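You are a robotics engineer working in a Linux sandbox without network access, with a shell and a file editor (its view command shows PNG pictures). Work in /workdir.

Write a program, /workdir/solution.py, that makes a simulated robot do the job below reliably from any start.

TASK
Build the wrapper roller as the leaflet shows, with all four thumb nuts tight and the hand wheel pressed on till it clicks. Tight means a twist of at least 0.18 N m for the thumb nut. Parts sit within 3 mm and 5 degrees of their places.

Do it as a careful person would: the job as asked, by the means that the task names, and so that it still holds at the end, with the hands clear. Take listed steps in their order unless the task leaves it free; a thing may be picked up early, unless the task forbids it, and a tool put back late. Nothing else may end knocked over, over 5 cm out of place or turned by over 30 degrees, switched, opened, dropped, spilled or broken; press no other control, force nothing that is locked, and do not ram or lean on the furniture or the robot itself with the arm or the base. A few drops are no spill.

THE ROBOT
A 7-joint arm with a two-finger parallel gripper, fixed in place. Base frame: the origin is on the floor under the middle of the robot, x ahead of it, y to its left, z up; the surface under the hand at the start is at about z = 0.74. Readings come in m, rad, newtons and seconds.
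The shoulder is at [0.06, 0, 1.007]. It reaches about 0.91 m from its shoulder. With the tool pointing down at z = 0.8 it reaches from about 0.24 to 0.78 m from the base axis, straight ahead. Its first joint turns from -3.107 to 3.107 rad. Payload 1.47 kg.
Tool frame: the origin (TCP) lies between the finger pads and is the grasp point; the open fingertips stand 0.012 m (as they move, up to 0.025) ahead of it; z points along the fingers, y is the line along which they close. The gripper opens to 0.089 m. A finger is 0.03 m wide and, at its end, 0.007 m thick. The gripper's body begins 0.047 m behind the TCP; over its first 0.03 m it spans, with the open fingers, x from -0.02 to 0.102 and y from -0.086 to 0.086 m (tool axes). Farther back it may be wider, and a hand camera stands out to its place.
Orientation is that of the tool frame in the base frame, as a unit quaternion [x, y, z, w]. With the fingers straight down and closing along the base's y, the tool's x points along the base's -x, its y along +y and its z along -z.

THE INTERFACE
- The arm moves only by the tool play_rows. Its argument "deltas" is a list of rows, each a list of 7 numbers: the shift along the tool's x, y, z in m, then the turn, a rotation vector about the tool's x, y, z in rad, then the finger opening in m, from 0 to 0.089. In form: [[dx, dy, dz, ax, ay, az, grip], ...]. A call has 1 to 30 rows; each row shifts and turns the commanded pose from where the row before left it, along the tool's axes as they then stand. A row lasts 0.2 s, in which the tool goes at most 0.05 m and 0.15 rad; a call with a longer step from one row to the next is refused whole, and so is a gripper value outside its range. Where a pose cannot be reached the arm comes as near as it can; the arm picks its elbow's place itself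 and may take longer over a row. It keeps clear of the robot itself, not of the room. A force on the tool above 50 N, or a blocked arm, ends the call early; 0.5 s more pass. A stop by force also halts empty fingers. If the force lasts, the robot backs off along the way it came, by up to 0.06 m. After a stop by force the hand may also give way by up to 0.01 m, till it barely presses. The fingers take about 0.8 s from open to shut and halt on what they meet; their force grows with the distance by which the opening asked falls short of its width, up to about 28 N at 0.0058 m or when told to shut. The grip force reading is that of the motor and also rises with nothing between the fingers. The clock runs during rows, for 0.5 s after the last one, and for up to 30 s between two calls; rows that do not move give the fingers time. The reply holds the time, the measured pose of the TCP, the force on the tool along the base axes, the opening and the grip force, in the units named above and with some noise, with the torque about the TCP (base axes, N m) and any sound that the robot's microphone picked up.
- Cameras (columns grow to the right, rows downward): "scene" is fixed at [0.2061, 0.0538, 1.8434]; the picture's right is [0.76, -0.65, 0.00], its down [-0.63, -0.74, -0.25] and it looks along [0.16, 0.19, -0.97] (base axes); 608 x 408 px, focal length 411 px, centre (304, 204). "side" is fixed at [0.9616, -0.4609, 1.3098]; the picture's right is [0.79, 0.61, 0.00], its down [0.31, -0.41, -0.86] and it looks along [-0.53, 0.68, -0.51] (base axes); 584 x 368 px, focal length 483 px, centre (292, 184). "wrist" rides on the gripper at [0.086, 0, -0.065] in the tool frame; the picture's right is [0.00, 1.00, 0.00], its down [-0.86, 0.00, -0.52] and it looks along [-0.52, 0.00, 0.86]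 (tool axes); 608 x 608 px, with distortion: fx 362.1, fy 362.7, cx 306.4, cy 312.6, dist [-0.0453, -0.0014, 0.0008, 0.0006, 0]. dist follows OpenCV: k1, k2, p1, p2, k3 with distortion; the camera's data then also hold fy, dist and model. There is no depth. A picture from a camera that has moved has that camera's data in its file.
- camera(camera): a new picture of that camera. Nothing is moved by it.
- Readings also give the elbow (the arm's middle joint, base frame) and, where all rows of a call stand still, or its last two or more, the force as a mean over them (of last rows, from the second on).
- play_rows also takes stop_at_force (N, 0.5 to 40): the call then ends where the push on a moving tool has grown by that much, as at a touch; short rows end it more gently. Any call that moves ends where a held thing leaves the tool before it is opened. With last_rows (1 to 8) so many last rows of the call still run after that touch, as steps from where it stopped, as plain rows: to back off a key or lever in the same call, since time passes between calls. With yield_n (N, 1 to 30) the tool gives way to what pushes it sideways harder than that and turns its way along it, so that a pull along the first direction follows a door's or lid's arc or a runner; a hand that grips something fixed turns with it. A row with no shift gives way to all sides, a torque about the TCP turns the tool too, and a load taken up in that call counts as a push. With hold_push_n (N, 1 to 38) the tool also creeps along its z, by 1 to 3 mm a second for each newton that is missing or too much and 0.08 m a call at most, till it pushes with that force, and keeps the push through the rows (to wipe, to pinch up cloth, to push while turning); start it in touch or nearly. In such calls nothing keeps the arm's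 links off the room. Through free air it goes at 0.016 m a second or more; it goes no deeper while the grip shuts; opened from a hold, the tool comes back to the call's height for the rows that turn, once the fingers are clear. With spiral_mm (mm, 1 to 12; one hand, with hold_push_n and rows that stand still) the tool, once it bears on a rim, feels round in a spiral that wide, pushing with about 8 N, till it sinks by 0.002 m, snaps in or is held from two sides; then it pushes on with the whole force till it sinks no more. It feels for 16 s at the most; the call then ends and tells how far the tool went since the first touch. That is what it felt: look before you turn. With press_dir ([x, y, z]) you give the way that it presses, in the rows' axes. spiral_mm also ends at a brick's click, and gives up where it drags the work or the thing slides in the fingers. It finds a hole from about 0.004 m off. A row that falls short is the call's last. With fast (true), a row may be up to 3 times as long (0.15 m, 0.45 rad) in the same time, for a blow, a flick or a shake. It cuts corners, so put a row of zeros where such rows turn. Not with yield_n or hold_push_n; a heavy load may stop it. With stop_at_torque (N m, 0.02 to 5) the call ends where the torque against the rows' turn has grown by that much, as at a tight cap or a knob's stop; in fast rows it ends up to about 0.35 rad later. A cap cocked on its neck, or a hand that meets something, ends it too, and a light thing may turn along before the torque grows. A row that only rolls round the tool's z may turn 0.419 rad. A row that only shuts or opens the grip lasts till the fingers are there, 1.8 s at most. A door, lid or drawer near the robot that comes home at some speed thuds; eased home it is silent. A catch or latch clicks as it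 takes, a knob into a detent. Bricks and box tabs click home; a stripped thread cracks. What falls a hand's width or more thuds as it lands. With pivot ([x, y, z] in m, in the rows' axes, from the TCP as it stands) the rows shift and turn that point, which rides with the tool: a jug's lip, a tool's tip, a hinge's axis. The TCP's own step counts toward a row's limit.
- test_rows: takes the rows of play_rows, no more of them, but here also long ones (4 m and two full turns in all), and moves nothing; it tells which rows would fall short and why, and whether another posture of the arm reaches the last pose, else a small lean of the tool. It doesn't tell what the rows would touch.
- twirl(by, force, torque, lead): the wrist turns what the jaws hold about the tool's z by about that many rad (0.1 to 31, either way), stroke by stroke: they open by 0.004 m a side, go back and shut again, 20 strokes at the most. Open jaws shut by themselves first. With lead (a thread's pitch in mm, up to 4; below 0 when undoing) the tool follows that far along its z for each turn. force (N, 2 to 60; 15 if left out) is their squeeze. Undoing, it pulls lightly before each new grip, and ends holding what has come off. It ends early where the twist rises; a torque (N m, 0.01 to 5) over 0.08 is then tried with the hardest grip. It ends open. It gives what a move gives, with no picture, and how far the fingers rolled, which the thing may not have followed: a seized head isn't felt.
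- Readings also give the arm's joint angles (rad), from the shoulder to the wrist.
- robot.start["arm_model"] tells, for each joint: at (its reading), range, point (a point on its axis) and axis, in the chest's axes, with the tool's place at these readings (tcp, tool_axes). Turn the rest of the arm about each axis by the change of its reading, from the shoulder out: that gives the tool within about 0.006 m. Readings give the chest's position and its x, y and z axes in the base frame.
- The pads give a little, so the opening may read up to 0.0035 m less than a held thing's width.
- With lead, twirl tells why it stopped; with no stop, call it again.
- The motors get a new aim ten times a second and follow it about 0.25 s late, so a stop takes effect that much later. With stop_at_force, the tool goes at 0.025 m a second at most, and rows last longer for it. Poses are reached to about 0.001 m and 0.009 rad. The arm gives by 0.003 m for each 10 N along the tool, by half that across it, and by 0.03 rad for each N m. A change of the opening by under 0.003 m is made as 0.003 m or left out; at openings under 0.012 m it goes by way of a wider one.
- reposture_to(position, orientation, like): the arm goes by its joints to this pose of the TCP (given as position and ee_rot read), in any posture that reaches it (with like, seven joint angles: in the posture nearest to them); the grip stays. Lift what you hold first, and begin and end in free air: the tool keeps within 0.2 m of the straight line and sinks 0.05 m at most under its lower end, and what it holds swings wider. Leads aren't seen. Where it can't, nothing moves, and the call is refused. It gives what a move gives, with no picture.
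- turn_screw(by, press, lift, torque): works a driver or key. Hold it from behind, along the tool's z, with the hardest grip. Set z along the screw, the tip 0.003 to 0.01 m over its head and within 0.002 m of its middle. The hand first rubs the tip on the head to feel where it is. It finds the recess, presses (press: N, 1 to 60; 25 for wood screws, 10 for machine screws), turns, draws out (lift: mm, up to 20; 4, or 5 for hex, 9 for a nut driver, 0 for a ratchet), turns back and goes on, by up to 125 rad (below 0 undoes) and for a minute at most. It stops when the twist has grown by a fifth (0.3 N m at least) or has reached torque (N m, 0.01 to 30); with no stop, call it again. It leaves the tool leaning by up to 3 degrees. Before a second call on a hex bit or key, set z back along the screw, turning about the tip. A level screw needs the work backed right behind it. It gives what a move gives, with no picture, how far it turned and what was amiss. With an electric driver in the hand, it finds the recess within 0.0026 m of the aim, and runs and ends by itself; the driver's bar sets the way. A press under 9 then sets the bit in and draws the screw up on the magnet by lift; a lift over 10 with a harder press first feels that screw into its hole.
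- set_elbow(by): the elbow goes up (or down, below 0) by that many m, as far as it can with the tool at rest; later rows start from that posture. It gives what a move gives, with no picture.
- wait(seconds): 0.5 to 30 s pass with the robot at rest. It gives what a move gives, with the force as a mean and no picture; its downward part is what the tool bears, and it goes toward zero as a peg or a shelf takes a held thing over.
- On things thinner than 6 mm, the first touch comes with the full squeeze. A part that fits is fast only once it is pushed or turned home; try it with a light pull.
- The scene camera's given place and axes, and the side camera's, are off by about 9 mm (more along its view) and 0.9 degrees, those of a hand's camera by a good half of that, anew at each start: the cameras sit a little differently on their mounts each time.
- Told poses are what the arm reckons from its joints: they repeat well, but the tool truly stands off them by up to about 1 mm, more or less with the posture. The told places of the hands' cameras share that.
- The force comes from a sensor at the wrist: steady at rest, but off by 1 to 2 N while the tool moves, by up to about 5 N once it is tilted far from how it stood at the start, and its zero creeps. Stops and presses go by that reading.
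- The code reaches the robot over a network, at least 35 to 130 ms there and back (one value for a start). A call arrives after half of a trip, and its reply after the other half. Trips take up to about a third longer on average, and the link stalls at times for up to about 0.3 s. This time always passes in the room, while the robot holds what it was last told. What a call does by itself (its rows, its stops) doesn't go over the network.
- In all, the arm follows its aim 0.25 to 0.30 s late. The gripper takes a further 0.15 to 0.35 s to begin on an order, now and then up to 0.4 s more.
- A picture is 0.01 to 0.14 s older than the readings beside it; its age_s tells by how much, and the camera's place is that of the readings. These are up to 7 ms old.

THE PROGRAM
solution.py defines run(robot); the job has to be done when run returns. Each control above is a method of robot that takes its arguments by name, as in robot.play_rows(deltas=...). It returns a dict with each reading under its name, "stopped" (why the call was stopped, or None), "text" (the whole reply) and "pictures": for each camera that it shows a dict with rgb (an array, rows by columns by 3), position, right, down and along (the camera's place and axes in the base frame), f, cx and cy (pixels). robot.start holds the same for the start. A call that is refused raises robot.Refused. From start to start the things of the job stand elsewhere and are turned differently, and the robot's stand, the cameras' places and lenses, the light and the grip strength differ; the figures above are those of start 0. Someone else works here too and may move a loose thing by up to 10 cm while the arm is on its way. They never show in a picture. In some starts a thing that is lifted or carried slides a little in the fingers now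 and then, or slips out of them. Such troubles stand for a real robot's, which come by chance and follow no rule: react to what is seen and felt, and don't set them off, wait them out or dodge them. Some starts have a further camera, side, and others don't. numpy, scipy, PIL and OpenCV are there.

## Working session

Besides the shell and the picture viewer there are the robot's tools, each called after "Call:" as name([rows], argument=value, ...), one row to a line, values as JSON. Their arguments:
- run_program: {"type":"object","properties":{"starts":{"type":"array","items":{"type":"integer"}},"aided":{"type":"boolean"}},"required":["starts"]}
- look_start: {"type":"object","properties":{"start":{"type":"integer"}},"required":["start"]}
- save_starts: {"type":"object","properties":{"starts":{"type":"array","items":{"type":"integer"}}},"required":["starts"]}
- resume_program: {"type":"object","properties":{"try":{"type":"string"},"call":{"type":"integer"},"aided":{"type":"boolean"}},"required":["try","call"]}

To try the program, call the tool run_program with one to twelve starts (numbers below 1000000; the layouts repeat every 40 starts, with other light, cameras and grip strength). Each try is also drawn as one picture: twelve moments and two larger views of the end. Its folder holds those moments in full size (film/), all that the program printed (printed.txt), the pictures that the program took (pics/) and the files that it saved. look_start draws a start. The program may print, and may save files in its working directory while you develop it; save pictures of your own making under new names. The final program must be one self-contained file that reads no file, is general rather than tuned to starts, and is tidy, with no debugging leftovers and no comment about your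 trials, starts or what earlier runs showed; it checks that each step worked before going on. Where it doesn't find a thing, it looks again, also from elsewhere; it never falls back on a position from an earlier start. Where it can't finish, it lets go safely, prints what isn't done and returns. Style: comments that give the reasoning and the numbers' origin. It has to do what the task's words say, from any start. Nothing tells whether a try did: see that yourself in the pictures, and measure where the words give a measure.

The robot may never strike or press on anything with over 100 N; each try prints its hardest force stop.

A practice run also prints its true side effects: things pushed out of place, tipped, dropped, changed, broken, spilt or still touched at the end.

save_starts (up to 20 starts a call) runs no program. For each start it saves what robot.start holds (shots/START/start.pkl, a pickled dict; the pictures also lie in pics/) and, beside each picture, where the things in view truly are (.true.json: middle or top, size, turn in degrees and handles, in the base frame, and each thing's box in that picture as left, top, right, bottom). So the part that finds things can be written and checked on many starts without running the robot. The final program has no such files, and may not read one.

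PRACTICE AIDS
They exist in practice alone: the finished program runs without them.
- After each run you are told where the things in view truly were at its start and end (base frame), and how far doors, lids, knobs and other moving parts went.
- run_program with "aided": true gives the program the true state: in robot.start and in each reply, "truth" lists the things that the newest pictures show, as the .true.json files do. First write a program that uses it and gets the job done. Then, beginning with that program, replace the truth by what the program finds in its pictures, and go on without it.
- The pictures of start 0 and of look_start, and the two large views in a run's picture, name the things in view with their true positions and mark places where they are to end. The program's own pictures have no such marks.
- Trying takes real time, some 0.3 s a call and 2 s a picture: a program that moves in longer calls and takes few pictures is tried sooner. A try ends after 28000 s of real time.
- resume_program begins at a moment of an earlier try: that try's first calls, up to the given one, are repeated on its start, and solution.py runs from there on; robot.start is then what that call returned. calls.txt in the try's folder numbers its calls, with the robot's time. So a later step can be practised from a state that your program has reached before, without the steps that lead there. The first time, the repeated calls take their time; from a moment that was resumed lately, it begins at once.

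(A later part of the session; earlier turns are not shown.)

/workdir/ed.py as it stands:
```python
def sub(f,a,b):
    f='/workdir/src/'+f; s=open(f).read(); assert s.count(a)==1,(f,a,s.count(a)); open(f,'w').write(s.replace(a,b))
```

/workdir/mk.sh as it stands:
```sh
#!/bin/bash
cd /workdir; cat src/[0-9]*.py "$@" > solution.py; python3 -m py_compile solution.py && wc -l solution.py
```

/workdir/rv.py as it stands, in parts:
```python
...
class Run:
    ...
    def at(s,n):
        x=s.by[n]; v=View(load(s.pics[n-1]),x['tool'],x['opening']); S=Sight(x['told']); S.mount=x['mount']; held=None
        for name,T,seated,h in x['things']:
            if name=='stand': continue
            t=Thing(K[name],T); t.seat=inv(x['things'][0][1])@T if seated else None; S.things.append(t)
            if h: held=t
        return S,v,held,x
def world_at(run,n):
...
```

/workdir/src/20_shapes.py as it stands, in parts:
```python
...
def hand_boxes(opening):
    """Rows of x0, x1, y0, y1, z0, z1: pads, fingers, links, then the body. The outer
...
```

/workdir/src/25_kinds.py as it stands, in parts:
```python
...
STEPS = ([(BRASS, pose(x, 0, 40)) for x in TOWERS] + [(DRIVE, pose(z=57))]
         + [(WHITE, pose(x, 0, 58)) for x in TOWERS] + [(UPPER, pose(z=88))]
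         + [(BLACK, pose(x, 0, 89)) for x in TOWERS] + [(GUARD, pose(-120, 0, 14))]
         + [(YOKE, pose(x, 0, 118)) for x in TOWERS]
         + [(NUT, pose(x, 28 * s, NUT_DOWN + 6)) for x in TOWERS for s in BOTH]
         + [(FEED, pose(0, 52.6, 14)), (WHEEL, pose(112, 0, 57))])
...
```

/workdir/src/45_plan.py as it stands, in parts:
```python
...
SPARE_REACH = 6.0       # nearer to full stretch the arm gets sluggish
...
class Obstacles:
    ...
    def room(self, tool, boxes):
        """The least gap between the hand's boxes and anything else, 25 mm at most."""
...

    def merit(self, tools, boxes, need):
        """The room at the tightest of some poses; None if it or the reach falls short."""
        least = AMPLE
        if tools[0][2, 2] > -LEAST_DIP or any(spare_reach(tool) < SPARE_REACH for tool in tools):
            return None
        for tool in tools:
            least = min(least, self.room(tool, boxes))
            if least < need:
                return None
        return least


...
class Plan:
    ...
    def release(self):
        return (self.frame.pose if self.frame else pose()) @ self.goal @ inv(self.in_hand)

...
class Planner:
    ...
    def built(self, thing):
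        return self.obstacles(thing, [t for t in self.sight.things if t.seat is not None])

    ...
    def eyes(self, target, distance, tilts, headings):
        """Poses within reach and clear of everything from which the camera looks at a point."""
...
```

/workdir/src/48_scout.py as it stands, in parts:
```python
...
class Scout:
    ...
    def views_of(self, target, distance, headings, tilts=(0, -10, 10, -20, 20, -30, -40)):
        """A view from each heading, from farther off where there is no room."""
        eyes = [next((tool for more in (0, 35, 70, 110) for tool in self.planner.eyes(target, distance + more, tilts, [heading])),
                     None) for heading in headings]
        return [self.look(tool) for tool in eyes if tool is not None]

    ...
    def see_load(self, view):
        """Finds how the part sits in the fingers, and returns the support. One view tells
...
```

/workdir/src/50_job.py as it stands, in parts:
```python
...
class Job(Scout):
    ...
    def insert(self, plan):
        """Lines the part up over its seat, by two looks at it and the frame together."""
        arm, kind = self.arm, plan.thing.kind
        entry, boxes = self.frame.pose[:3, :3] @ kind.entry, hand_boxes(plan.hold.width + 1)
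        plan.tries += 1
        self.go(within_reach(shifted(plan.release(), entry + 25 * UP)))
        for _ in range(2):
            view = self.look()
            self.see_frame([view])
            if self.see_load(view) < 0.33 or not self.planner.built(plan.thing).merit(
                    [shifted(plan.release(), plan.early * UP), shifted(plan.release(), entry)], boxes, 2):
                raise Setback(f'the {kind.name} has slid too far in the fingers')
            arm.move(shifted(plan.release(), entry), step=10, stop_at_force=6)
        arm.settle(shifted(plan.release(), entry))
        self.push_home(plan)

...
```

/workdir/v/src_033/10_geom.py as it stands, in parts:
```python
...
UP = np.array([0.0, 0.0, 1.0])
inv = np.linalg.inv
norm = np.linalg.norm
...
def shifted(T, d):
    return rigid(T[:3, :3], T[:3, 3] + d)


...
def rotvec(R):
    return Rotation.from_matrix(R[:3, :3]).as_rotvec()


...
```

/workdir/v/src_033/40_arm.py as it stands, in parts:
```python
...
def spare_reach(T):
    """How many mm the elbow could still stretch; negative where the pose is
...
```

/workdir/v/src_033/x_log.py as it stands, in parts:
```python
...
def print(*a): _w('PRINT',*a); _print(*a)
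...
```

```bash
cd /workdir && cat src/48_scout.py src/x_log.py; cat ev.py; cat t6.py
```

```text
# --------------------------------------------------------------------------
# Looking round
# --------------------------------------------------------------------------

# The pads fix a held part across the fingers; along them it can slide and swing.
IN_HAND = np.array([4, 0.4, 4, 0.005, 0.15, 0.008])
AS_TAKEN = np.array([0.7, 0.3, 0.7, 0.005, 0.02, 0.008])
# The arm's own error of about 1 mm shows as a shift of the frame.
FRAME_SPREAD = np.array([2, 2, 0.7, 1e-4, 1e-4, 0.01])
IN_PLACE = 2.7          # mm; 3 are allowed


def camera_pose(picture):
    axes = Rotation.from_matrix(np.c_[picture['right'], picture['down'], picture['along']])
    return rigid(axes.as_matrix(), 1e3 * np.array(picture['position']))


class Scout:
    """Moves the wrist camera about and keeps track of where everything is."""

    def __init__(self, robot):
        self.robot, self.arm = robot, Arm(robot)
        self.sight = Sight(inv(self.arm.pose) @ camera_pose(robot.start['pictures']['wrist']))
        self.planner = Planner(self.sight)
        self.frame = self.view = None
        self.held = None        # the plan whose part is in the hand
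        self.lost_at = None     # where a part has gone missing
        self.shams = []         # where a near look found no part after all

    def go(self, goal):
        load = self.held and self.held.follow(self.arm.aim)
        self.arm.travel(self.planner.route(self.arm.aim, goal, self.arm.opening, load), goal)

    def set_fingers(self, opening):
        """Rises first, till the empty fingers have room to move."""
        if opening != self.arm.grip:
            around = self.planner.obstacles()
            tools = (within_reach(shifted(self.arm.aim, z * UP)) for z in range(15, 200, 15))
            if around.room(self.arm.aim, SWEEP) < 8:
                self.arm.move(next((tool for tool in tools if around.room(tool, SWEEP) > 8), self.arm.aim))
            self.arm.fingers(opening)

    def look(self, tool=None):
        if tool is not None:
            self.go(tool)
        self.arm.rest()
        picture = self.robot.camera(camera='wrist')['pictures']['wrist']
        self.view = View(picture, camera_pose(picture) @ inv(self.sight.told_mount), self.arm.opening)
        if self.held:
            self.held.follow(self.view.tool)
        return self.view

    def ring(self, radius, azimuths, tilt):
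        """Views from 400 mm over the table, along a circle round the robot."""
        views = []
        for azimuth in azimuths:
            tool = downward([0, 0, 0], azimuth + np.pi, np.radians(tilt))
            eye = apply(pose(*SHOULDER[:2], TABLE + 400, azimuth), [radius, 0, 0])
            views.append(self.look(shifted(tool, eye - apply(tool, self.sight.mount[:3, 3]))))
        return views

    def overview(self, offset):
        """An inner ring over the whole table, an outer one round the red frame."""
        views = self.ring(420, np.radians(offset + np.arange(100, -71, -34)), -22)
        centre = self.frame.middle() if self.frame else self.sight.middle_of('red', views)
        return views + self.ring(600, azimuth_of(centre) + np.radians(offset + np.arange(-42, 55, 24)), -26)

    def views_of(self, target, distance, headings, tilts=(0, -10, 10, -20, 20, -30, -40)):
        """A view from each heading, from farther off where there is no room."""
        eyes = [next((tool for more in (0, 35, 70, 110) for tool in self.planner.eyes(target, distance + more, tilts, [heading])),
                     None) for heading in headings]
        return [self.look(tool) for tool in eyes if tool is not None]

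    def loose(self, kinds=PARTS):
        return [t for t in self.sight.things if t.kind in kinds and t.seat is None]

    def lacking(self, kind):
        return kind.count - sum(t.kind is kind for t in self.sight.things)

    def survey(self):
        """Finds the frame, learns from it how the camera really sits, then finds the parts."""
        sight, views = self.sight, []
        self.set_fingers(WIDEST)
        self.arm.unwind()
        for offset in (0, -15):
            views += self.overview(offset)
            self.frame = sight.find_frame(views)
            if self.frame:
                break
        else:
            raise Unfinished('the frame was not found')
        self.frame.seat = pose()
        sight.things.append(self.frame)
        sight.things += sight.find(LEAFLET, views, 1.15 * self.frame.middle(), 300, colour=0.08)[:1]
        sight.fit(self.frame, views + self.views_of(self.frame.pose[:3, 3] + 60 * UP, 240, (300, 240, 180, 120, 60)),
                  LEVEL, WIDE_SEARCH[1:], calibrate=True)
        for again in (False, True):
            if again and any(map(self.lacking, PARTS)):
                views += self.overview(-15)
            for kind in filter(self.lacking, PARTS):
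                for thing in sight.find(kind, views, 0.9 * self.frame.middle(), 560)[:self.lacking(kind)]:
                    thing.stand = kind.stand and Thing(Kind('stand', 1, None, kind.stand), thing.pose)
                    sight.things += filter(None, [thing, thing.stand])
        laid_out = np.vstack([t.skin() for t in sight.things if t.kind is not LEAFLET])
        self.planner.patch = patch(laid_out)
        self.planner.strangers = sight.strangers(views, patch(np.vstack([laid_out, [0, 0, 0]])))

    def lose(self, thing):
        self.sight.things.remove(thing)
        self.lost_at = np.r_[thing.middle()[:2], TABLE]

    def take_stock(self, views, centre, reach):
        """Checks the loose parts in view, as a falling one may have knocked
        them. Then looks for all that lack, however they lie."""
        sight, doubtful = self.sight, []
        for thing in self.loose():
            if sum(sight.edges(thing, view)[3].sum() for view in views) > 60:
                was, middle = thing.pose, thing.middle()
                if sight.best_fit(thing, views, [was], reaches=(4, 3, 2, 2)) < 0.45:
                    thing.pose = was
                    sight.things.remove(thing)
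                    doubtful.append(thing)
                thing.unsure |= norm(thing.middle() - middle) > 3
        for kind in filter(self.lacking, PARTS):
            stances, plate = kind.stances + [kind.stance] * bool(kind.stand), (self.frame.middle(), 170)
            # On the table, on the 14 mm plate, or with one end on each.
            self.take_in(
                sight.find(kind, views, centre, reach, stances, lambda X: self.over_plate(X) < 0, least=0.35)
                + sight.find(kind, views, *plate, [shifted(T, 14 * UP) for T in stances],
                             lambda X: self.over_plate(X) > -3, least=0.35)
                + sight.find(kind, views, *plate, [shifted(T, 9 * UP) for T in stances],
                             lambda X: -kind.shape.radius < self.over_plate(X) < 0, ANYHOW, least=0.45))
        self.take_in(doubtful)
        for kind in filter(self.lacking, PARTS):
            self.take_in(sight.find_leaning(kind, views, centre, reach))

    def take_in(self, things):
        """Notes the best of the parts seen from afar, as many as lack. None counts under the leaflet, among
        the room's other things, far from the work, or where two near looks have found nothing."""
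        known, planner = self.sight.things, self.planner
        easel = np.vstack([NO_POINTS] + [t.skin() for t in known if t.kind is LEAFLET])
        for thing in sorted(things, key=lambda t: -t.support):
            middle = thing.middle()
            likely = ((norm(planner.strangers - middle, axis=1) > 18).all()
                      and (norm((easel - middle)[:, :2], axis=1) > 8).all()
                      and planner.patch.depth(middle[None])[0] > -200
                      and sum(norm(sham - middle) < 15 for sham in self.shams) < 2)
            if likely and self.lacking(thing.kind) and not any(map(thing.overlaps, known)):
                thing.unsure = True
                known.append(thing)

    def over_plate(self, point):
        """How far inside the rim of the frame's plate a point lies, seen from above."""
        return PLATE.depth(apply(inv(self.frame.pose), [point]))[0]

    def search(self, kind):
        """Looks round the place where a part went missing, then twice over the whole table."""
        self.set_fingers(WIDEST)
        views = [] if self.lost_at is None else self.views_of(self.lost_at, 340, (280, 215, 145, 80))
        if views:
            self.take_stock(views, self.lost_at, 230)
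        self.lost_at = None
        for offset in (0, -15):
            if self.lacking(kind):
                self.take_stock(self.overview(offset), 0.9 * self.frame.middle(), 560)
        if not self.loose([kind]):
            raise Unfinished(f'no {kind.name} was found')

    def examine(self, thing):
        """Near, slanting views settle how a part lies."""
        sight, kind, middle = self.sight, thing.kind, thing.middle()
        self.set_fingers(WIDEST)
        views = self.views_of(middle, 130 + 1.2 * thing.shape.radius, (320, 250, 180, 110, 40), (20, 10, 0, -10, -20, -30))
        starts = [thing.pose]
        for T in [shifted(T, 14 * (self.over_plate(middle) > 0) * UP) for T in kind.stances]:
            starts += sight.candidates(kind, T, views, middle, 20 + thing.shape.radius / 2, 3)
            starts += [pose(*middle[:2], TABLE, yaw) @ pose(*-apply(T, thing.shape.middle)[:2]) @ T
                       for yaw in np.radians(range(0, 360, 30))]
        sight.best_fit(thing, views, starts)
        level, support = thing.pose, sight.support(thing, views)
        if sight.fit_anyhow(thing, views, [level], 120 if support < 0.62 else 0) < support + 0.06:
            thing.pose = level
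        # Turned over, a bearing differs only by its grooves, and the wheel by its handle.
        flips = [thing.pose @ spin(np.pi * axis, thing.shape.core) for axis in np.eye(4, 3, -1)]
        if sight.best_fit(thing, views, [T @ turn for T in flips for turn in kind.alike], reaches=()) < 0.48:
            self.shams.append(middle)
            self.lose(thing)
            raise Setback(f'the {kind.name} was not at its place')
        if not kind.stand:
            # Of the poses that look the same, the one in a listed stance is what the planner knows.
            ups = np.array(kind.stances)[:, 2, :3]
            thing.pose = max((thing.pose @ turn for turn in kind.alike), key=lambda T: (ups @ T[2, :3]).max().round(2))
        thing.unsure = False

    def see_frame(self, views):
        """Brings the frame's pose up to date; if it has been moved, finds it anew."""
        sight, frame = self.sight, self.frame
        level = pose(*frame.pose[:2, 3], TABLE, yaw_of(frame.pose))
        moved = sight.best_fit(frame, views, [level], FRAME_SPREAD) < 0.4
        if moved:
            views = self.views_of(frame.middle(), 330, (260, 180, 100))
            starts = [T @ spin(turn * UP, frame.shape.middle) for turn in (0, np.pi)
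                      for T in sight.candidates(FRAME, FRAME.stance, views, frame.middle(), 160, 2)]
            sight.best_fit(frame, views, [level] + starts, LEVEL, WIDE_SEARCH)
        for thing in sight.things:
            if thing.seat is not None:
                thing.pose = frame.pose @ thing.seat
        if moved:
            raise Setback('the frame was not at its place')

    def see_load(self, view):
        """Finds how the part sits in the fingers, and returns the support. One view tells
        its distance only to a few mm, so the pose in which it was taken counts unless
        another fits clearly better: the more so, the farther it would have slid."""
        plan, thing = self.held, self.held.thing
        axes, taken = view.tool @ pose(*plan.hold.point), view.tool @ plan.as_taken

        def trial(x, z, swing, spread=IN_HAND, toll=0.15):
            start = axes @ twist([x, 0, z, 0, swing, 0]) @ inv(axes) @ taken
            support = self.sight.best_fit(thing, [view], [start], spread, axes=axes)
            way = norm(apply(thing.pose - taken, thing.shape.corners), axis=1).mean()
            return support - toll - 0.005 * way, (support, thing.pose)

        # It slides mostly the way that its weight pulls.
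        down = -view.tool[2, [0, 2]]
        trials = [trial(*d * down, swing) for d in range(-5, 16, 5) for swing in (-0.3, 0, 0.3)]
        trials += [trial(x, z, 0) for x in (-5, 5) for z in (0, 6)] + [trial(0, 0, 0, AS_TAKEN, 0)]
        support, thing.pose = best(trials)[1]
        plan.in_hand = inv(view.tool) @ thing.pose
        return support

    def inspect(self, thing):
        """Looks at a part that was let go at its seat, from where most of it shows.
        Returns how far it is out of place, or None if it is not to be seen."""
        sight = self.sight

        def in_view(tool):
            view = copy.copy(self.view)
            view.tool, view.fingers = tool, finger_shape(WIDEST)
            return sight.edges(thing, view)[3].sum()

        self.set_fingers(WIDEST)
        eyes = [tool for distance in (150, 220) for tool in self.planner.eyes(
            thing.middle(), distance + thing.shape.radius, (-20, 0, 15), range(40, 321, 20))]
        eyes.sort(key=in_view, reverse=True)
        out = thing.kind.entry / norm(thing.kind.entry)
        spread, views, offset = np.r_[0.7 + 4 * out, 0.03, 0.03, 0.03], [], None
        while eyes and len(views) < 3:
            # One view leaves the distance open, so in doubt others from elsewhere are added.
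            views.append(self.look(eyes[0]))
            eyes = [tool for tool in eyes if tool[:3, 0] @ self.view.tool[:3, 0] < 0.5]
            self.see_frame(views)
            seated, axes = thing.pose, rigid(self.frame.pose[:3, :3], thing.middle())
            home = sight.best_fit(thing, views, [seated], spread, (4, 3, 2, 2), axes), thing.pose
            starts = [shifted(seated, d * axes[:3, :3] @ out) for d in steps(4, norm(thing.kind.entry), 4)]
            proud = sight.best_fit(thing, views, starts, spread, (4, 3, 2, 2), axes), thing.pose
            support, thing.pose = proud if proud[0] > home[0] + 0.1 else home
            offset = norm(thing.middle() - axes[:3, 3]) if support > 0.33 else None
            if offset is not None and offset < 2:
                break
        if offset is not None and offset < IN_PLACE:
            thing.pose = self.frame.pose @ thing.seat
        return offset


import time as _time, pickle as _pickle, traceback as _tb
_log=open('log.txt','w'); _S=dict(job=None,pic=0,truth=None,n=0,fits=[]); _print=print
def _w(*a):
    j=_S['job']; _print('t%4.0f c%3d'%(j.arm.reply['time'],_S['n']) if j else '',*a,file=_log,flush=True)
def print(*a): _w('PRINT',*a); _print(*a)
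def _v(T): return '[%.1f %.1f %.1f | %.1f %.1f %.1f]'%(*T[:3,3],*np.degrees(rotvec(T)))
def _u(t): return '%s(%.0f %.0f %.0f up %.2f %.2f %.2f)'%(t.kind.name[:5],*t.middle(),*t.pose[2,:3])
def _rel(T):
    j=_S['job']; return inv(j.frame.pose)@T if j.frame else T
def _state(r):
    F=_rel(rigid(np.eye(3)))
    ex=[l.replace('the force on the tool changed by as much as was asked','TOUCH').split('; the commanded')[0] for l in r['text'].split('\n') if not l.startswith(('time','position','ee_rot','wrist_force','mean force','ft_torque','opening','grasp_force','joint','elbow','chest','truth'))]
    return '%s F%s T%s o%.1f q7 %.1f %s'%(np.round(apply(F,1e3*np.array(r['position'])),1).tolist(),np.round(F[:3,:3]@r['wrist_force'],1).tolist(),np.round(F[:3,:3]@r['ft_torque'],2).tolist(),1e3*r['opening'],r['joint angles'][6],' | '.join(ex))
def _wrap(cls,name,before=None,after=None):
    f=getattr(cls,name)
    def g(self,*a,**k):
        c=before(self,*a,**k) if before else None
        r=f(self,*a,**k)
        if after: after(self,r,c,*a,**k)
        return r
    setattr(cls,name,g)
class _Robot:
    def __init__(s,r): s.r=r; s.start=r.start; s.Refused=r.Refused
    def __getattr__(s,n):
        def g(**k):
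            r=getattr(s.r,n)(**k); _S['n']+=1
            if n=='camera': _S['pic']+=1; _S['truth']=r.get('truth')
            elif r['stopped'] or 'heard' in r['text'] or n=='twirl': _w('    stop',_state(r))
            elif n=='wait' and _S.get('tq') is not None: _S['tq'].append(r['ft_torque'][2])
            return r
        return g
def _init(s,r,c,robot): _S['job']=s
_wrap(Job,'__init__',after=_init)
_wrap(Arm,'fingers',after=lambda s,r,c,o:o==0 and _w('    shut',_state(s.reply)))
def _sv(s,r,c):
    _w('survey: frame',_v(s.frame.pose),'mount',_v(inv(s.sight.told_mount)@s.sight.mount),'strangers',len(s.planner.strangers),'lacking',[k.name for k in PARTS if s.lacking(k)],'leaflet',any(t.kind is LEAFLET for t in s.sight.things))
_wrap(Job,'survey',after=_sv)
_states=[]
def _look(s,r,c,*a):
    _states.append(dict(pic=_S['pic'],tool=r.tool,opening=s.arm.opening,mount=s.sight.mount,told=s.sight.told_mount,truth=_S['truth'],call=_S['n'],strangers=s.planner.strangers if _S['pic']<22 else None,
        things=[(t.kind.name,t.pose,t.seat is not None,bool(s.held and s.held.thing is t)) for t in s.sight.things]))
_wrap(Job,'look',after=_look)
_wrap(Sight,'best_fit',after=lambda s,r,c,*a,**k:_S['fits'].append(r))
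def _f(n): return ' '.join('%.2f'%x for x in _S['fits'][-n:])
def _true(t,T=None,R=None):
    c=apply(t.pose if T is None else T,t.shape.middle); o=[(norm(1e3*np.array(k['centre'])-c),k) for k in _S['truth'] or [] if t.kind.name.split()[-1] in k['name']]
    if not o or min(x[0] for x in o)>200: return ''
    k=min(o,key=lambda x:x[0])[1]; return 'true %s'%np.round((_rel(np.eye(4))[:3,:3] if R is None else R)@(1e3*np.array(k['centre'])-c),1).tolist()
_wrap(Job,'see_frame',before=lambda s,v:s.frame.pose,after=lambda s,r,c,v:_w('    frame p%d'%_S['pic'],_v(inv(c)@s.frame.pose),_f(1)))
def _sl(s,r,c,v):
    p=s.held; A=pose(*p.hold.point); _w('    load  p%d'%_S['pic'],_v(inv(A)@p.in_hand@inv(p.as_taken)@A),'%.2f %.2f'%(_S['fits'][-1],r),'o%.1f'%s.arm.opening,_true(p.thing,v.tool@p.as_taken,v.tool[:3,:3].T))
_wrap(Job,'see_load',after=_sl)
_wrap(Job,'take',before=lambda s,p:_w('TAKE',_u(p.thing),'final' if p.frame else 'RELAY','hold w%.0f c%.1f lean %.0f'%(p.hold.width,p.hold.cost,np.degrees(np.arccos(-p.grasp()[2,2].clip(-1,1))))))
_wrap(Job,'grip',before=lambda s,p:_w('    aim   p%d'%_S['pic'],_f(1),_true(p.thing)))
_wrap(Job,'lower',after=lambda s,r,c,*a:_w('    short %.1f'%r))
_wrap(Job,'lose',before=lambda s,t:_w('LOSE',_u(t),'p%d'%_S['pic'],_f(1),_true(t)))
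_wrap(Job,'take_stock',before=lambda s,*a:list(s.sight.things),after=lambda s,r,c,*a:_w('STOCK p%d gone'%_S['pic'],[_u(t) for t in c if t not in s.sight.things],'unsure',[_u(t)+_true(t) for t in s.loose() if t.unsure]))
_wrap(Job,'examine',after=lambda s,r,c,t:_w('EXAMINE p%d'%_S['pic'],_u(t),'%.2f'%max(_S['fits'][-1:]),_true(t)))
_wrap(Job,'inspect',before=lambda s,t:_S['pic'],after=lambda s,r,c,t:_w('INSPECT p%d'%_S['pic'],t.kind.name[:5],'n%d'%(_S['pic']-c),'off',r if r is None else round(r,1),_f(2),_true(t)))
def _t0(s,n): _S['tq']=[]
def _t1(s,r,c,n): _w('    torque',np.round(_S['tq'],2).tolist(),r); _S['tq']=None
_wrap(Job,'is_tight',before=_t0,after=_t1)
for _n in ('draw_frame_in','push_again','set_down'): _wrap(Job,_n,before=lambda s,*a,_n=_n:_w(_n.upper()))
_run=run
def run(robot):
    t0=_time.process_time()
    try: _run(_Robot(robot))
    except Exception: _w(_tb.format_exc()); _print('CRASH',_tb.format_exc()[-300:])
    _w('END cpu %.0f'%(_time.process_time()-t0)); _pickle.dump(_states,open('states.pkl','wb'))
import sys,re,glob
for a in sys.argv[1:]:
  for f in sorted(glob.glob('/workdir/runs/%s*/log.txt'%a),key=lambda f:int(re.search(r'start(\d+)',f).group(1))):
    k=None; n=0; out=[]; last=None; held=False
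    for l in open(f):
        m=re.search(r'TAKE (\w+)',l)
        if m: k=m.group(1); n+=1; held=False; last=None
        if 'shut' in l: held=True
        if 'left the tool' in l and held and ' o0.' in l: out.append('DROP %s#%d row%s'%(k,n,re.search(r'row (\d+)',l).group(1)))
        m=re.search(r'load +p\d+ \[(\S+) (\S+) (\S+) \| \S+ (\S+) \S+\] (\S+) (\S+)',l)
        if m and (float(m.group(1))**2+float(m.group(3))**2>6 or abs(float(m.group(4)))>4) and last is None: last=1; out.append('slide %s#%d x%s z%s r%s (%s %s)'%(k,n,*m.group(1,3,4,5,6)))
        m=re.search(r'PRINT (.*)',l)
        if m and 'slipped' not in l and 'is built' not in l: out.append('%s#%d:'%(k,n)+m.group(1).replace('Setback: ','').replace('the ','')[:34])
        if 'PUSH_AGAIN' in l or 'Traceback' in l: out.append(l.split()[-1])
        m=re.search(r'^t *(\d+) .*END',l)
        if m: out.append('t'+m.group(1))
    print(f.split('/')[-2][4:],'; '.join(out)[:420])
from dv import *
K={k.name:k for k in PARTS+[FRAME,LEAFLET]}
def world(s):
    th,_=pickle.load(open('v/det%d.pkl'%s,'rb')); m,F=pickle.load(open('v/cal%d.pkl'%s,'rb')); S=Sight(m); S.things=[Thing(K[n],T) for n,T in th]; S.things[0].seat=pose()
    P=Planner(S); parts=[t for t in S.things if t.kind in PARTS]; P.patch=patch(np.vstack([t.skin() for t in parts]))
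    for t in parts:
        if t.kind.stand: t.stand=Thing(Kind('stand',1,None,t.kind.stand),t.pose); S.things.append(t.stand)
    return S,P
if __name__=='__main__':
  for s in map(int,sys.argv[1:]):
    S,P=world(s); f=S.things[0]; t0=time.time(); out=[]
    if s==17: f.pose=shifted(f.pose,-36*f.pose[:3,1])
    for k,seat in STEPS:
        c=[t for t in S.things if t.kind is k and t.seat is None]
        if not c: continue
        t=c[0]; tag=''
        for hop in range(2):
            p=P.direct(t,f,seat,5) or (hop==0 and P.relay(t,5)) or P.direct(t,f,seat,1.5) or P.relay(t,1.5)
            if not p: tag+='NONE'; break
            tag+='%s%d/%.0f'%('D' if p.frame else 'R',k.holds.index(p.hold),np.degrees(np.arccos(-(t.pose@inv(p.in_hand))[2,2].clip(-1,1))))
            if p.frame: break
            t.pose=p.goal
        t.seat=seat; t.pose=f.pose@seat; out.append(k.name[:3]+':'+tag.replace('D0/0','.'))
    print(s,'%.0fs'%(time.time()-t0),' '.join(out),flush=True)
```

```bash
cd /workdir && export OMP_NUM_THREADS=1 OPENBLAS_NUM_THREADS=1 && ./mk.sh src/x_log.py && timeout 300 python t6.py 0 17; awk 'length>120{print FILENAME": "FNR": "length}' src/[0-9]*.py
```

```text
2029 solution.py
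0 4s bra:. bra:. dri:D0/4 whi:. whi:D24/28 upp:D0/4 bla:. bla:. gea:. yok:. yok:D16/12 thu:. thu:. thu:. thu:. fee:D3/12 han:D15/6
17 7s bra:. bra:. dri:D1/4 whi:. whi:. upp:D5/6 bla:D16/12 bla:. gea:. yok:. yok:. thu:. thu:. thu:. thu:D1/6 fee:R37/20D3/12 han:D5/6
src/48_scout.py: 72: 130
src/48_scout.py: 175: 123
```

```bash
cd /workdir && export OMP_NUM_THREADS=1 OPENBLAS_NUM_THREADS=1 && python - <<'E'
from ed import sub
sub('48_scout.py','''        eyes = [next((tool for more in (0, 35, 70, 110) for tool in self.planner.eyes(target, distance + more, tilts, [heading])),
                     None) for heading in headings]
''','''        eyes = [next((tool for more in (0, 35, 70, 110)
                      for tool in self.planner.eyes(target, distance + more, tilts, [heading])), None)
                for heading in headings]
''')
sub('48_scout.py','''        views = self.views_of(middle, 130 + 1.2 * thing.shape.radius, (320, 250, 180, 110, 40), (20, 10, 0, -10, -20, -30))
''','''        views = self.views_of(middle, 130 + 1.2 * thing.shape.radius, range(320, 0, -70), range(20, -31, -10))
''')
E
python -c "print(list(range(320,0,-70)),list(range(20,-31,-10)))"; ./mk.sh src/x_log.py; cp -r src v/src_036
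```

```text
[320, 250, 180, 110, 40] [20, 10, 0, -10, -20, -30]
2030 solution.py
```

Call:
run_program(starts=[202,217])

```text
start 202: the program ran to its end; ended at 2346 s after 1136 calls; force stops 0; side effects: none; picture: runs/036_start202/film.png
truly, at the start (base frame, m): red roller frame middle [0.555, 0.239, 0.809], turned -42.0 degrees; brass bearing middle [0.136, 0.42, 0.749], turned 69.0 degrees; brass bearing middle [0.257, 0.286, 0.749], turned -25.0 degrees; white bearing middle [0.166, 0.499, 0.755], turned -69.0 degrees; white bearing middle [0.471, 0.434, 0.755], turned 36.0 degrees; black bearing middle [0.287, 0.372, 0.754], turned 52.0 degrees; black bearing middle [0.351, 0.173, 0.754], turned 134.0 degrees; drive roller middle [0.311, 0.478, 0.761], turned -29.0 degrees; upper roller middle [0.331, 0.536, 0.761], turned -29.0 degrees; steel yoke middle [0.502, 0.076, 0.75], turned -116.0 degrees; steel yoke middle [0.365, 0.303, 0.75], turned -66.0 degrees; feed table middle [0.763, 0.138, 0.777], turned -44.0 degrees; teal gear guard middle [0.467, 0.013, 0.79], turned 105.0 degrees; thumb nut middle [0.271, 0.2, 0.749], turned 8.0 degrees; thumb nut middle [0.675, 0.258, 0.749], turned 45.0 degrees; thumb nut middle [0.675, 0.095, 0.749], turned 173.0 degrees
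truly, at the end (base frame, m): red roller frame middle [0.555, 0.238, 0.809], turned -42.0 degrees; brass bearing middle [0.493, 0.282, 0.789], turned -42.0 degrees; brass bearing middle [0.619, 0.168, 0.789], turned -42.0 degrees; white bearing middle [0.619, 0.168, 0.813], turned -42.0 degrees; white bearing middle [0.493, 0.282, 0.813], turned -42.0 degrees; black bearing middle [0.619, 0.168, 0.843], turned -42.0 degrees; black bearing middle [0.493, 0.282, 0.843], turned 138.0 degrees; drive roller middle [0.561, 0.221, 0.797], turned -158.0 degrees; upper roller middle [0.554, 0.227, 0.828], turned -132.0 degrees; steel yoke middle [0.619, 0.168, 0.868], turned -42.0 degrees; steel yoke middle [0.494, 0.282, 0.868], turned -42.0 degrees; feed table middle [0.591, 0.264, 0.791], turned -42.0 degrees; teal gear guard middle [0.472, 0.302, 0.804], turned -42.0 degrees; thumb nut middle [0.638, 0.189, 0.875], turned -23.0 degrees; thumb nut middle [0.601, 0.147, 0.875], turned 10.0 degrees; thumb nut middle [0.475, 0.262, 0.875], turned 114.0 degrees
Setback: the fingers missed the brass bearing
The wrapper roller is built.

start 217: the program ran to its end; ended at 2873 s after 1448 calls; force stops 0; side effects: none; picture: runs/036_start217/film.png
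truly, at the start (base frame, m): red roller frame middle [0.662, 0.334, 0.809], turned -43.0 degrees; brass bearing middle [0.241, 0.51, 0.749], turned -18.0 degrees; brass bearing middle [0.225, 0.439, 0.749], turned -158.0 degrees; white bearing middle [0.364, 0.439, 0.755], turned -43.0 degrees; white bearing middle [0.427, 0.392, 0.755], turned -134.0 degrees; black bearing middle [0.325, 0.339, 0.754], turned -158.0 degrees; black bearing middle [0.489, 0.316, 0.754], turned 46.0 degrees; drive roller middle [0.427, 0.554, 0.761], turned -52.0 degrees; upper roller middle [0.468, 0.599, 0.761], turned -52.0 degrees; steel yoke middle [0.273, 0.391, 0.75], turned -26.0 degrees; steel yoke middle [0.617, 0.028, 0.75], turned -109.0 degrees; feed table middle [0.87, 0.121, 0.777], turned -119.0 degrees; teal gear guard middle [0.585, 0.197, 0.79], turned -95.0 degrees; thumb nut middle [0.752, 0.153, 0.749], turned 65.0 degrees; thumb nut middle [0.521, 0.12, 0.749], turned -11.0 degrees; thumb nut middle [0.476, 0.241, 0.749], turned -167.0 degrees
truly, at the end (base frame, m): red roller frame middle [0.627, 0.299, 0.809], turned -44.0 degrees; brass bearing middle [0.567, 0.344, 0.789], turned -44.0 degrees; brass bearing middle [0.69, 0.227, 0.789], turned 136.0 degrees; white bearing middle [0.69, 0.227, 0.813], turned -44.0 degrees; white bearing middle [0.566, 0.344, 0.813], turned 136.0 degrees; black bearing middle [0.567, 0.344, 0.843], turned 136.0 degrees; black bearing middle [0.69, 0.227, 0.843], turned 136.0 degrees; drive roller middle [0.633, 0.281, 0.797], turned -134.0 degrees; upper roller middle [0.624, 0.288, 0.828], turned 47.0 degrees; steel yoke middle [0.567, 0.343, 0.868], turned -44.0 degrees; steel yoke middle [0.691, 0.226, 0.868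], turned -44.0 degrees; feed table middle [0.664, 0.324, 0.791], turned 137.0 degrees; teal gear guard middle [0.546, 0.364, 0.804], turned -44.0 degrees; thumb nut middle [0.586, 0.364, 0.875], turned -8.0 degrees; thumb nut middle [0.671, 0.207, 0.875], turned -5.0 degrees; thumb nut middle [0.548, 0.324, 0.875], turned -175.0 degrees
Setback: the black bearing was not at its place
Setback: the thumb nut has slid too far in the fingers
Setback: the thumb nut has slid too far in the fingers
Setback: the hand wheel has slid too far in the fingers
Setback: the hand wheel has slid too far in the fingers
The wrapper roller is built.
```

```bash
cd /workdir && python ev.py 036 && grep -n -A14 "TAKE hand" runs/036_start217/log.txt | cut -c1-200 | head -70; grep -B6 -A12 "missed" runs/036_start202/log.txt | cut -c1-200
```

```text
start202 brass#1:fingers missed brass bearing; slide hand#18 x3.0 z-1.7 r0.3 (0.39 0.61); t2346
start217 upper#7:black bearing was not at its place; PUSH_AGAIN; slide thumb#13 x1.0 z-1.4 r4.1 (0.51 0.70); slide thumb#16 x1.6 z-2.3 r3.2 (0.46 0.65); thumb#16:thumb nut has slid too far in fing; thumb#16:thumb nut has slid too far in fing; hand#20:hand wheel has slid too far in fin; hand#20:hand wheel has slid too far in fin; t2872
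262:t2695 c1343 TAKE hand (729 63 772 up 0.00 -0.00 1.00) final hold w56 c2.7 lean 6
263-t2714 c1357     aim   p128 0.64 
264-t2718 c1359     shut [220.6, -96.6, 46.3] F[0.9, 0.0, 1.2] T[0.02, 0.07, -0.02] o55.6 q7 0.3 
265-t2725 c1364     frame p129 [0.6 0.3 -0.1 | -0.0 0.0 0.1] 0.68
266-t2725 c1364     load  p129 [0.3 0.1 -0.4 | 0.0 0.3 0.0] 0.59 0.59 o55.6 
267-t2725 c1364 PRINT Setback: the hand wheel has slid too far in the fingers
268-t2733 c1369     frame p130 [0.1 -0.2 0.0 | 0.0 0.0 0.1] 0.72
269-t2733 c1369     load  p130 [0.3 0.1 -0.4 | 0.0 0.3 0.0] 0.60 0.60 o55.6 
270-t2733 c1369 PRINT Setback: the hand wheel has slid too far in the fingers
271-t2737 c1370 SET_DOWN
272-t2744 c1374     load  p131 [0.3 0.1 -0.3 | -0.0 0.0 -0.0] 0.64 0.64 o55.6 
273-t2744 c1375     stop [94.6, -162.4, 41.1] F[0.8, 0.2, 1.4] T[0.03, 0.04, -0.02] o55.6 q7 -0.1 stopped in row 7: TOUCH
274-t2747 c1375     short 0.0
275-t2789 c1403 EXAMINE p136 hand (591 110 768 up 0.01 -0.25 0.97) 0.76 
276:t2789 c1403 TAKE hand (591 110 768 up 0.01 -0.25 0.97) final hold w56 c3.4 lean 20
277-t2827 c1418     aim   p137 0.83 
278-t2831 c1420     shut [88.1, -160.5, 41.0] F[1.2, -0.3, 1.3] T[0.12, 0.1, -0.08] o54.9 q7 0.1 
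279-t2842 c1426     frame p138 [-0.2 -0.2 -0.1 | -0.0 0.0 0.1] 0.65
280-t2842 c1426     load  p138 [0.6 0.1 0.2 | -0.0 -0.2 0.0] 0.71 0.71 o54.9 
281-t2846 c1429     frame p139 [-0.1 0.1 0.1 | 0.0 -0.0 0.1] 0.67
282-t2846 c1429     load  p139 [0.5 0.2 0.3 | -0.0 0.1 0.0] 0.71 0.71 o54.9 
283-t2857 c1439     stop [119.9, -2.6, 71.3] F[9.5, 2.2, 1.3] T[0.11, 0.13, -0.12] o54.9 q7 0.8 heard: snap
284-t2859 c1439     short -0.4
285-t2870 c1447     frame p140 [-0.8 -2.2 0.1 | 0.0 -0.0 -0.1] 0.79
286-t2870 c1447 INSPECT p140 hand  n1 off 1.0 0.62 0.57 
287-t2870 c1447 PRINT The wrapper roller is built.
288-t2872 c1448 END cpu 356
t 101 c 71 survey: frame [556.3 225.7 740.0 | -0.0 0.0 -42.1] mount [1.2 -0.2 -1.0 | 0.3 0.7 -0.1] strangers 1865 lacking [] leaflet True
t 101 c 71 TAKE brass(256 286 749 up 0.00 0.00 1.00) final hold w21 c0.0 lean 0
t 152 c 86     aim   p17 0.66 
t 156 c 88     shut [-262.8, -161.5, 28.9] F[-0.2, 0.1, 0.0] T[-0.02, -0.03, -0.0] o0.0 q7 -0.1 
t 156 c 88 LOSE brass(255 286 749 up 0.00 0.00 1.00) p17 0.66 
t 156 c 88 PRINT Setback: the fingers missed the brass bearing
t 182 c107 STOCK p21 gone [] unsure ['brass(304 327 749 up 0.00 -0.00 1.00)']
t 244 c132 EXAMINE p26 brass(304 327 749 up 0.00 0.00 1.00) 0.72 
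t 244 c132 TAKE brass(135 421 749 up -0.00 0.00 1.00) final hold w21 c0.0 lean 0
t 292 c149     aim   p27 0.73 
t 295 c151     shut [-439.3, -136.3, 28.9] F[-0.1, 0.3, 0.0] T[-0.04, -0.02, -0.0] o20.8 q7 -1.4 
t 305 c158     frame p28 [0.0 0.3 0.1 | 0.0 -0.0 0.1] 0.82
t 305 c158     load  p28 [-0.5 0.2 -0.3 | -0.0 0.3 0.1] 0.77 0.77 o20.8 
t 310 c161     frame p29 [-0.2 -0.0 -0.4 | -0.0 0.0 0.0] 0.81
t 310 c161     load  p29 [-0.5 0.2 -0.3 | -0.0 0.2 0.1] 0.78 0.78 o20.8 
t 325 c171     short 0.4
t 336 c178     frame p30 [-0.1 -0.3 0.5 | -0.0 0.0 -0.2] 0.79
t 336 c178 INSPECT p30 brass n1 off 0.8 0.63 0.63 
```

View /workdir/runs/036_start217/film.png

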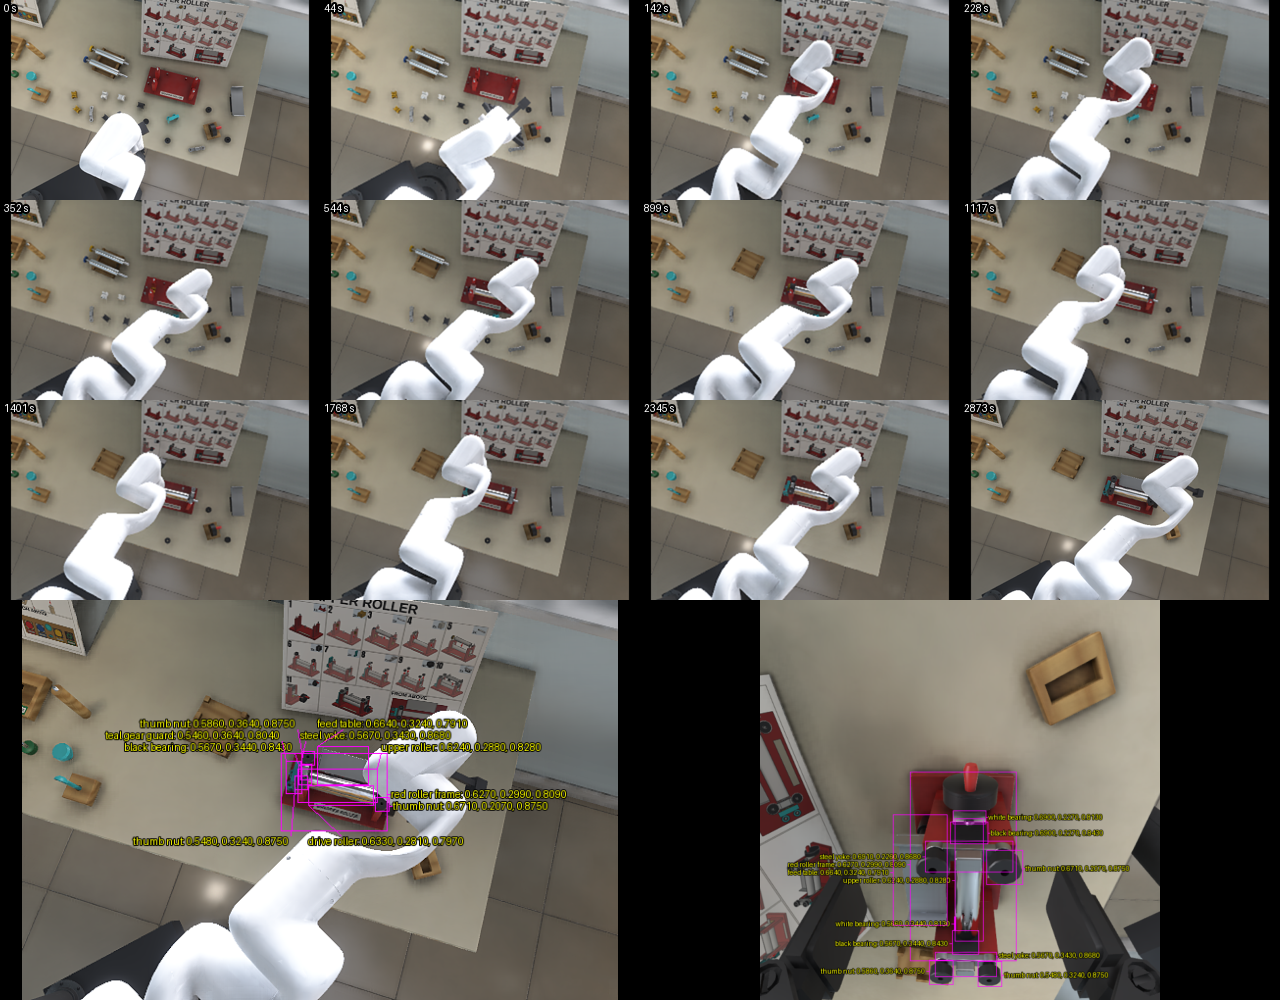

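```bash
cd /workdir && export OMP_NUM_THREADS=1 OPENBLAS_NUM_THREADS=1 && sed -n 1,40p rv.py && grep -n -B8 -A6 "thumb nut has slid" runs/036_start217/log.txt | cut -c1-170 | head -40
```

```text
"replay helpers for logged runs"
from dv import *
K={k.name:k for k in PARTS+[FRAME,LEAFLET]}
class Run:
    def __init__(s,folder):
        s.d='/workdir/runs/'+folder; s.st=pickle.load(open(s.d+'/states.pkl','rb')); s.pics=sorted(glob.glob(s.d+'/pics/*_wrist.png'),key=lambda f:int(f.split('/')[-1].split('_')[0]))[1:]
        s.by={x['pic']:x for x in s.st}
    def at(s,n):
        x=s.by[n]; v=View(load(s.pics[n-1]),x['tool'],x['opening']); S=Sight(x['told']); S.mount=x['mount']; held=None
        for name,T,seated,h in x['things']:
            if name=='stand': continue
            t=Thing(K[name],T); t.seat=inv(x['things'][0][1])@T if seated else None; S.things.append(t)
            if h: held=t
        return S,v,held,x
def world_at(run,n):
    r=Run(run); S,v,h,x=r.at(n); P=Planner(S); P.strangers=[y['strangers'] for y in r.st if y['strangers'] is not None][-1]
    first=next(y for y in r.st if len(y['things'])>10)
    for t in list(S.things):
        if t.kind.stand:
            T=next(T for name,T,_,_ in first['things'] if name==t.kind.name); st=Thing(Kind('stand',1,None,t.kind.stand),T); S.things.append(st)
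            t.stand=st if norm(t.pose-T)<5 else None
    P.patch=patch(np.vstack([apply(T,K[name].shape.skin) for name,T,_,_ in first['things'] if name not in('stand','leaflet')]))
    return r,S,P,v
def blame(P,tool,boxes):
    o=[(round(float(Obstacles([t],NO_POINTS,[],[]).room(tool,boxes))),t.kind.name[:7]) for t in P.sight.things]
    return sorted(o+[(round(float(Obstacles([],P.strangers,[],[]).room(tool,boxes))),'strang')])[:2]
205-t2096 c1060     torque [-0.02, 0.1, 0.06, 0.01, 0.04, 0.17, 0.14, 0.16, 0.17, 0.24] True
206-t2103 c1066     frame p102 [0.6 0.3 -0.0 | 0.0 0.0 -0.1] 0.74
207-t2103 c1066 INSPECT p102 thumb n1 off 0.7 0.71 0.70 
208-t2103 c1066 TAKE thumb(757 -2 749 up 0.00 0.00 1.00) final hold w26 c0.0 lean 0
209-t2123 c1080     aim   p103 0.73 
210-t2127 c1082     shut [289.3, -126.1, 31.4] F[1.1, 0.2, 0.6] T[-0.03, 0.14, -0.02] o26.5 q7 0.6 
211-t2134 c1087     frame p104 [-0.4 0.3 0.2 | -0.0 0.0 0.0] 0.76
212-t2134 c1087     load  p104 [1.6 0.1 -2.3 | 0.0 3.2 -0.0] 0.46 0.65 o26.5 
213:t2134 c1087 PRINT Setback: the thumb nut has slid too far in the fingers
214-t2142 c1092     frame p105 [0.3 -0.1 0.0 | -0.0 -0.0 -0.0] 0.74
215-t2142 c1092     load  p105 [1.5 0.1 -2.2 | 0.0 3.3 -0.0] 0.45 0.64 o26.5 
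216:t2142 c1092 PRINT Setback: the thumb nut has slid too far in the fingers
217-t2145 c1093 SET_DOWN
218-t2150 c1097     load  p106 [0.0 0.1 0.0 | 0.0 -0.0 -0.0] 0.77 0.77 o26.5 
219-t2150 c1098     stop [75.7, -138.0, 31.5] F[0.9, -0.5, 2.0] T[0.03, 0.15, -0.03] o26.5 q7 0.2 stopped in row 7: TOUCH
220-t2153 c1098     short 1.7
221-t2193 c1124 EXAMINE p111 thumb(590 134 749 up -0.00 -0.00 1.00) 0.82 
222-t2193 c1124 TAKE thumb(590 134 749 up -0.00 -0.00 1.00) final hold w26 c0.0 lean 0
```

```bash
cd /workdir && export OMP_NUM_THREADS=1 OPENBLAS_NUM_THREADS=1 && cat > t30.py <<'E'
from rv import *
for n in (129,104):
    r,S,P,v=world_at('036_start217',n); _,_,h,x=r.at(n); F=S.things[0].pose
    h=[t for t in S.things if np.allclose(t.pose,h.pose)][0]; k=h.kind
    inh=inv(v.tool)@h.pose
    seats=[s for kk,s in STEPS if kk is k]
    o=[]
    for s in seats:
      for turn in k.alike:
        rel=F@s@turn@inv(inh); o.append((norm(rotvec(inv(rel)@v.tool))+norm((rel-v.tool)[:2,3])/100,rel))
    rel=min(o,key=lambda a:a[0])[1]; e=F[:3,:3]@k.entry
    print(n,[round(spare_reach(T),1) for T in (rel,shifted(rel,e))],[round(float(P.built(h).room(T,hand_boxes(round(x['opening'])+1))),1) for T in (rel,shifted(rel,e))])
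E
python t30.py
```

```text
129 [np.float64(20.8), np.float64(6.9)] [13.0, 23.7]
104 [np.float64(11.2), np.float64(8.4)] [13.0, 19.0]
```

```bash
cd /workdir && export OMP_NUM_THREADS=1 OPENBLAS_NUM_THREADS=1 && python - <<'E'
from ed import sub
sub('45_plan.py','''    def merit(self, tools, boxes, need):''','''    def merit(self, tools, boxes, need, reach=SPARE_REACH):''')
sub('45_plan.py','''any(spare_reach(tool) < SPARE_REACH for tool in tools)''','''any(spare_reach(tool) < reach for tool in tools)''')
sub('50_job.py','''            if self.see_load(view) < 0.33 or not self.planner.built(plan.thing).merit(
                    [shifted(plan.release(), plan.early * UP), shifted(plan.release(), entry)], boxes, 2):
''','''            # Half the room and reach that were planned for will do.
            if self.see_load(view) < 0.33 or not self.planner.built(plan.thing).merit(
                    [shifted(plan.release(), d) for d in (plan.early * UP, entry)], boxes, 2, SPARE_REACH / 2):
''')
E
./mk.sh src/x_log.py
```

```text
2031 solution.py
```

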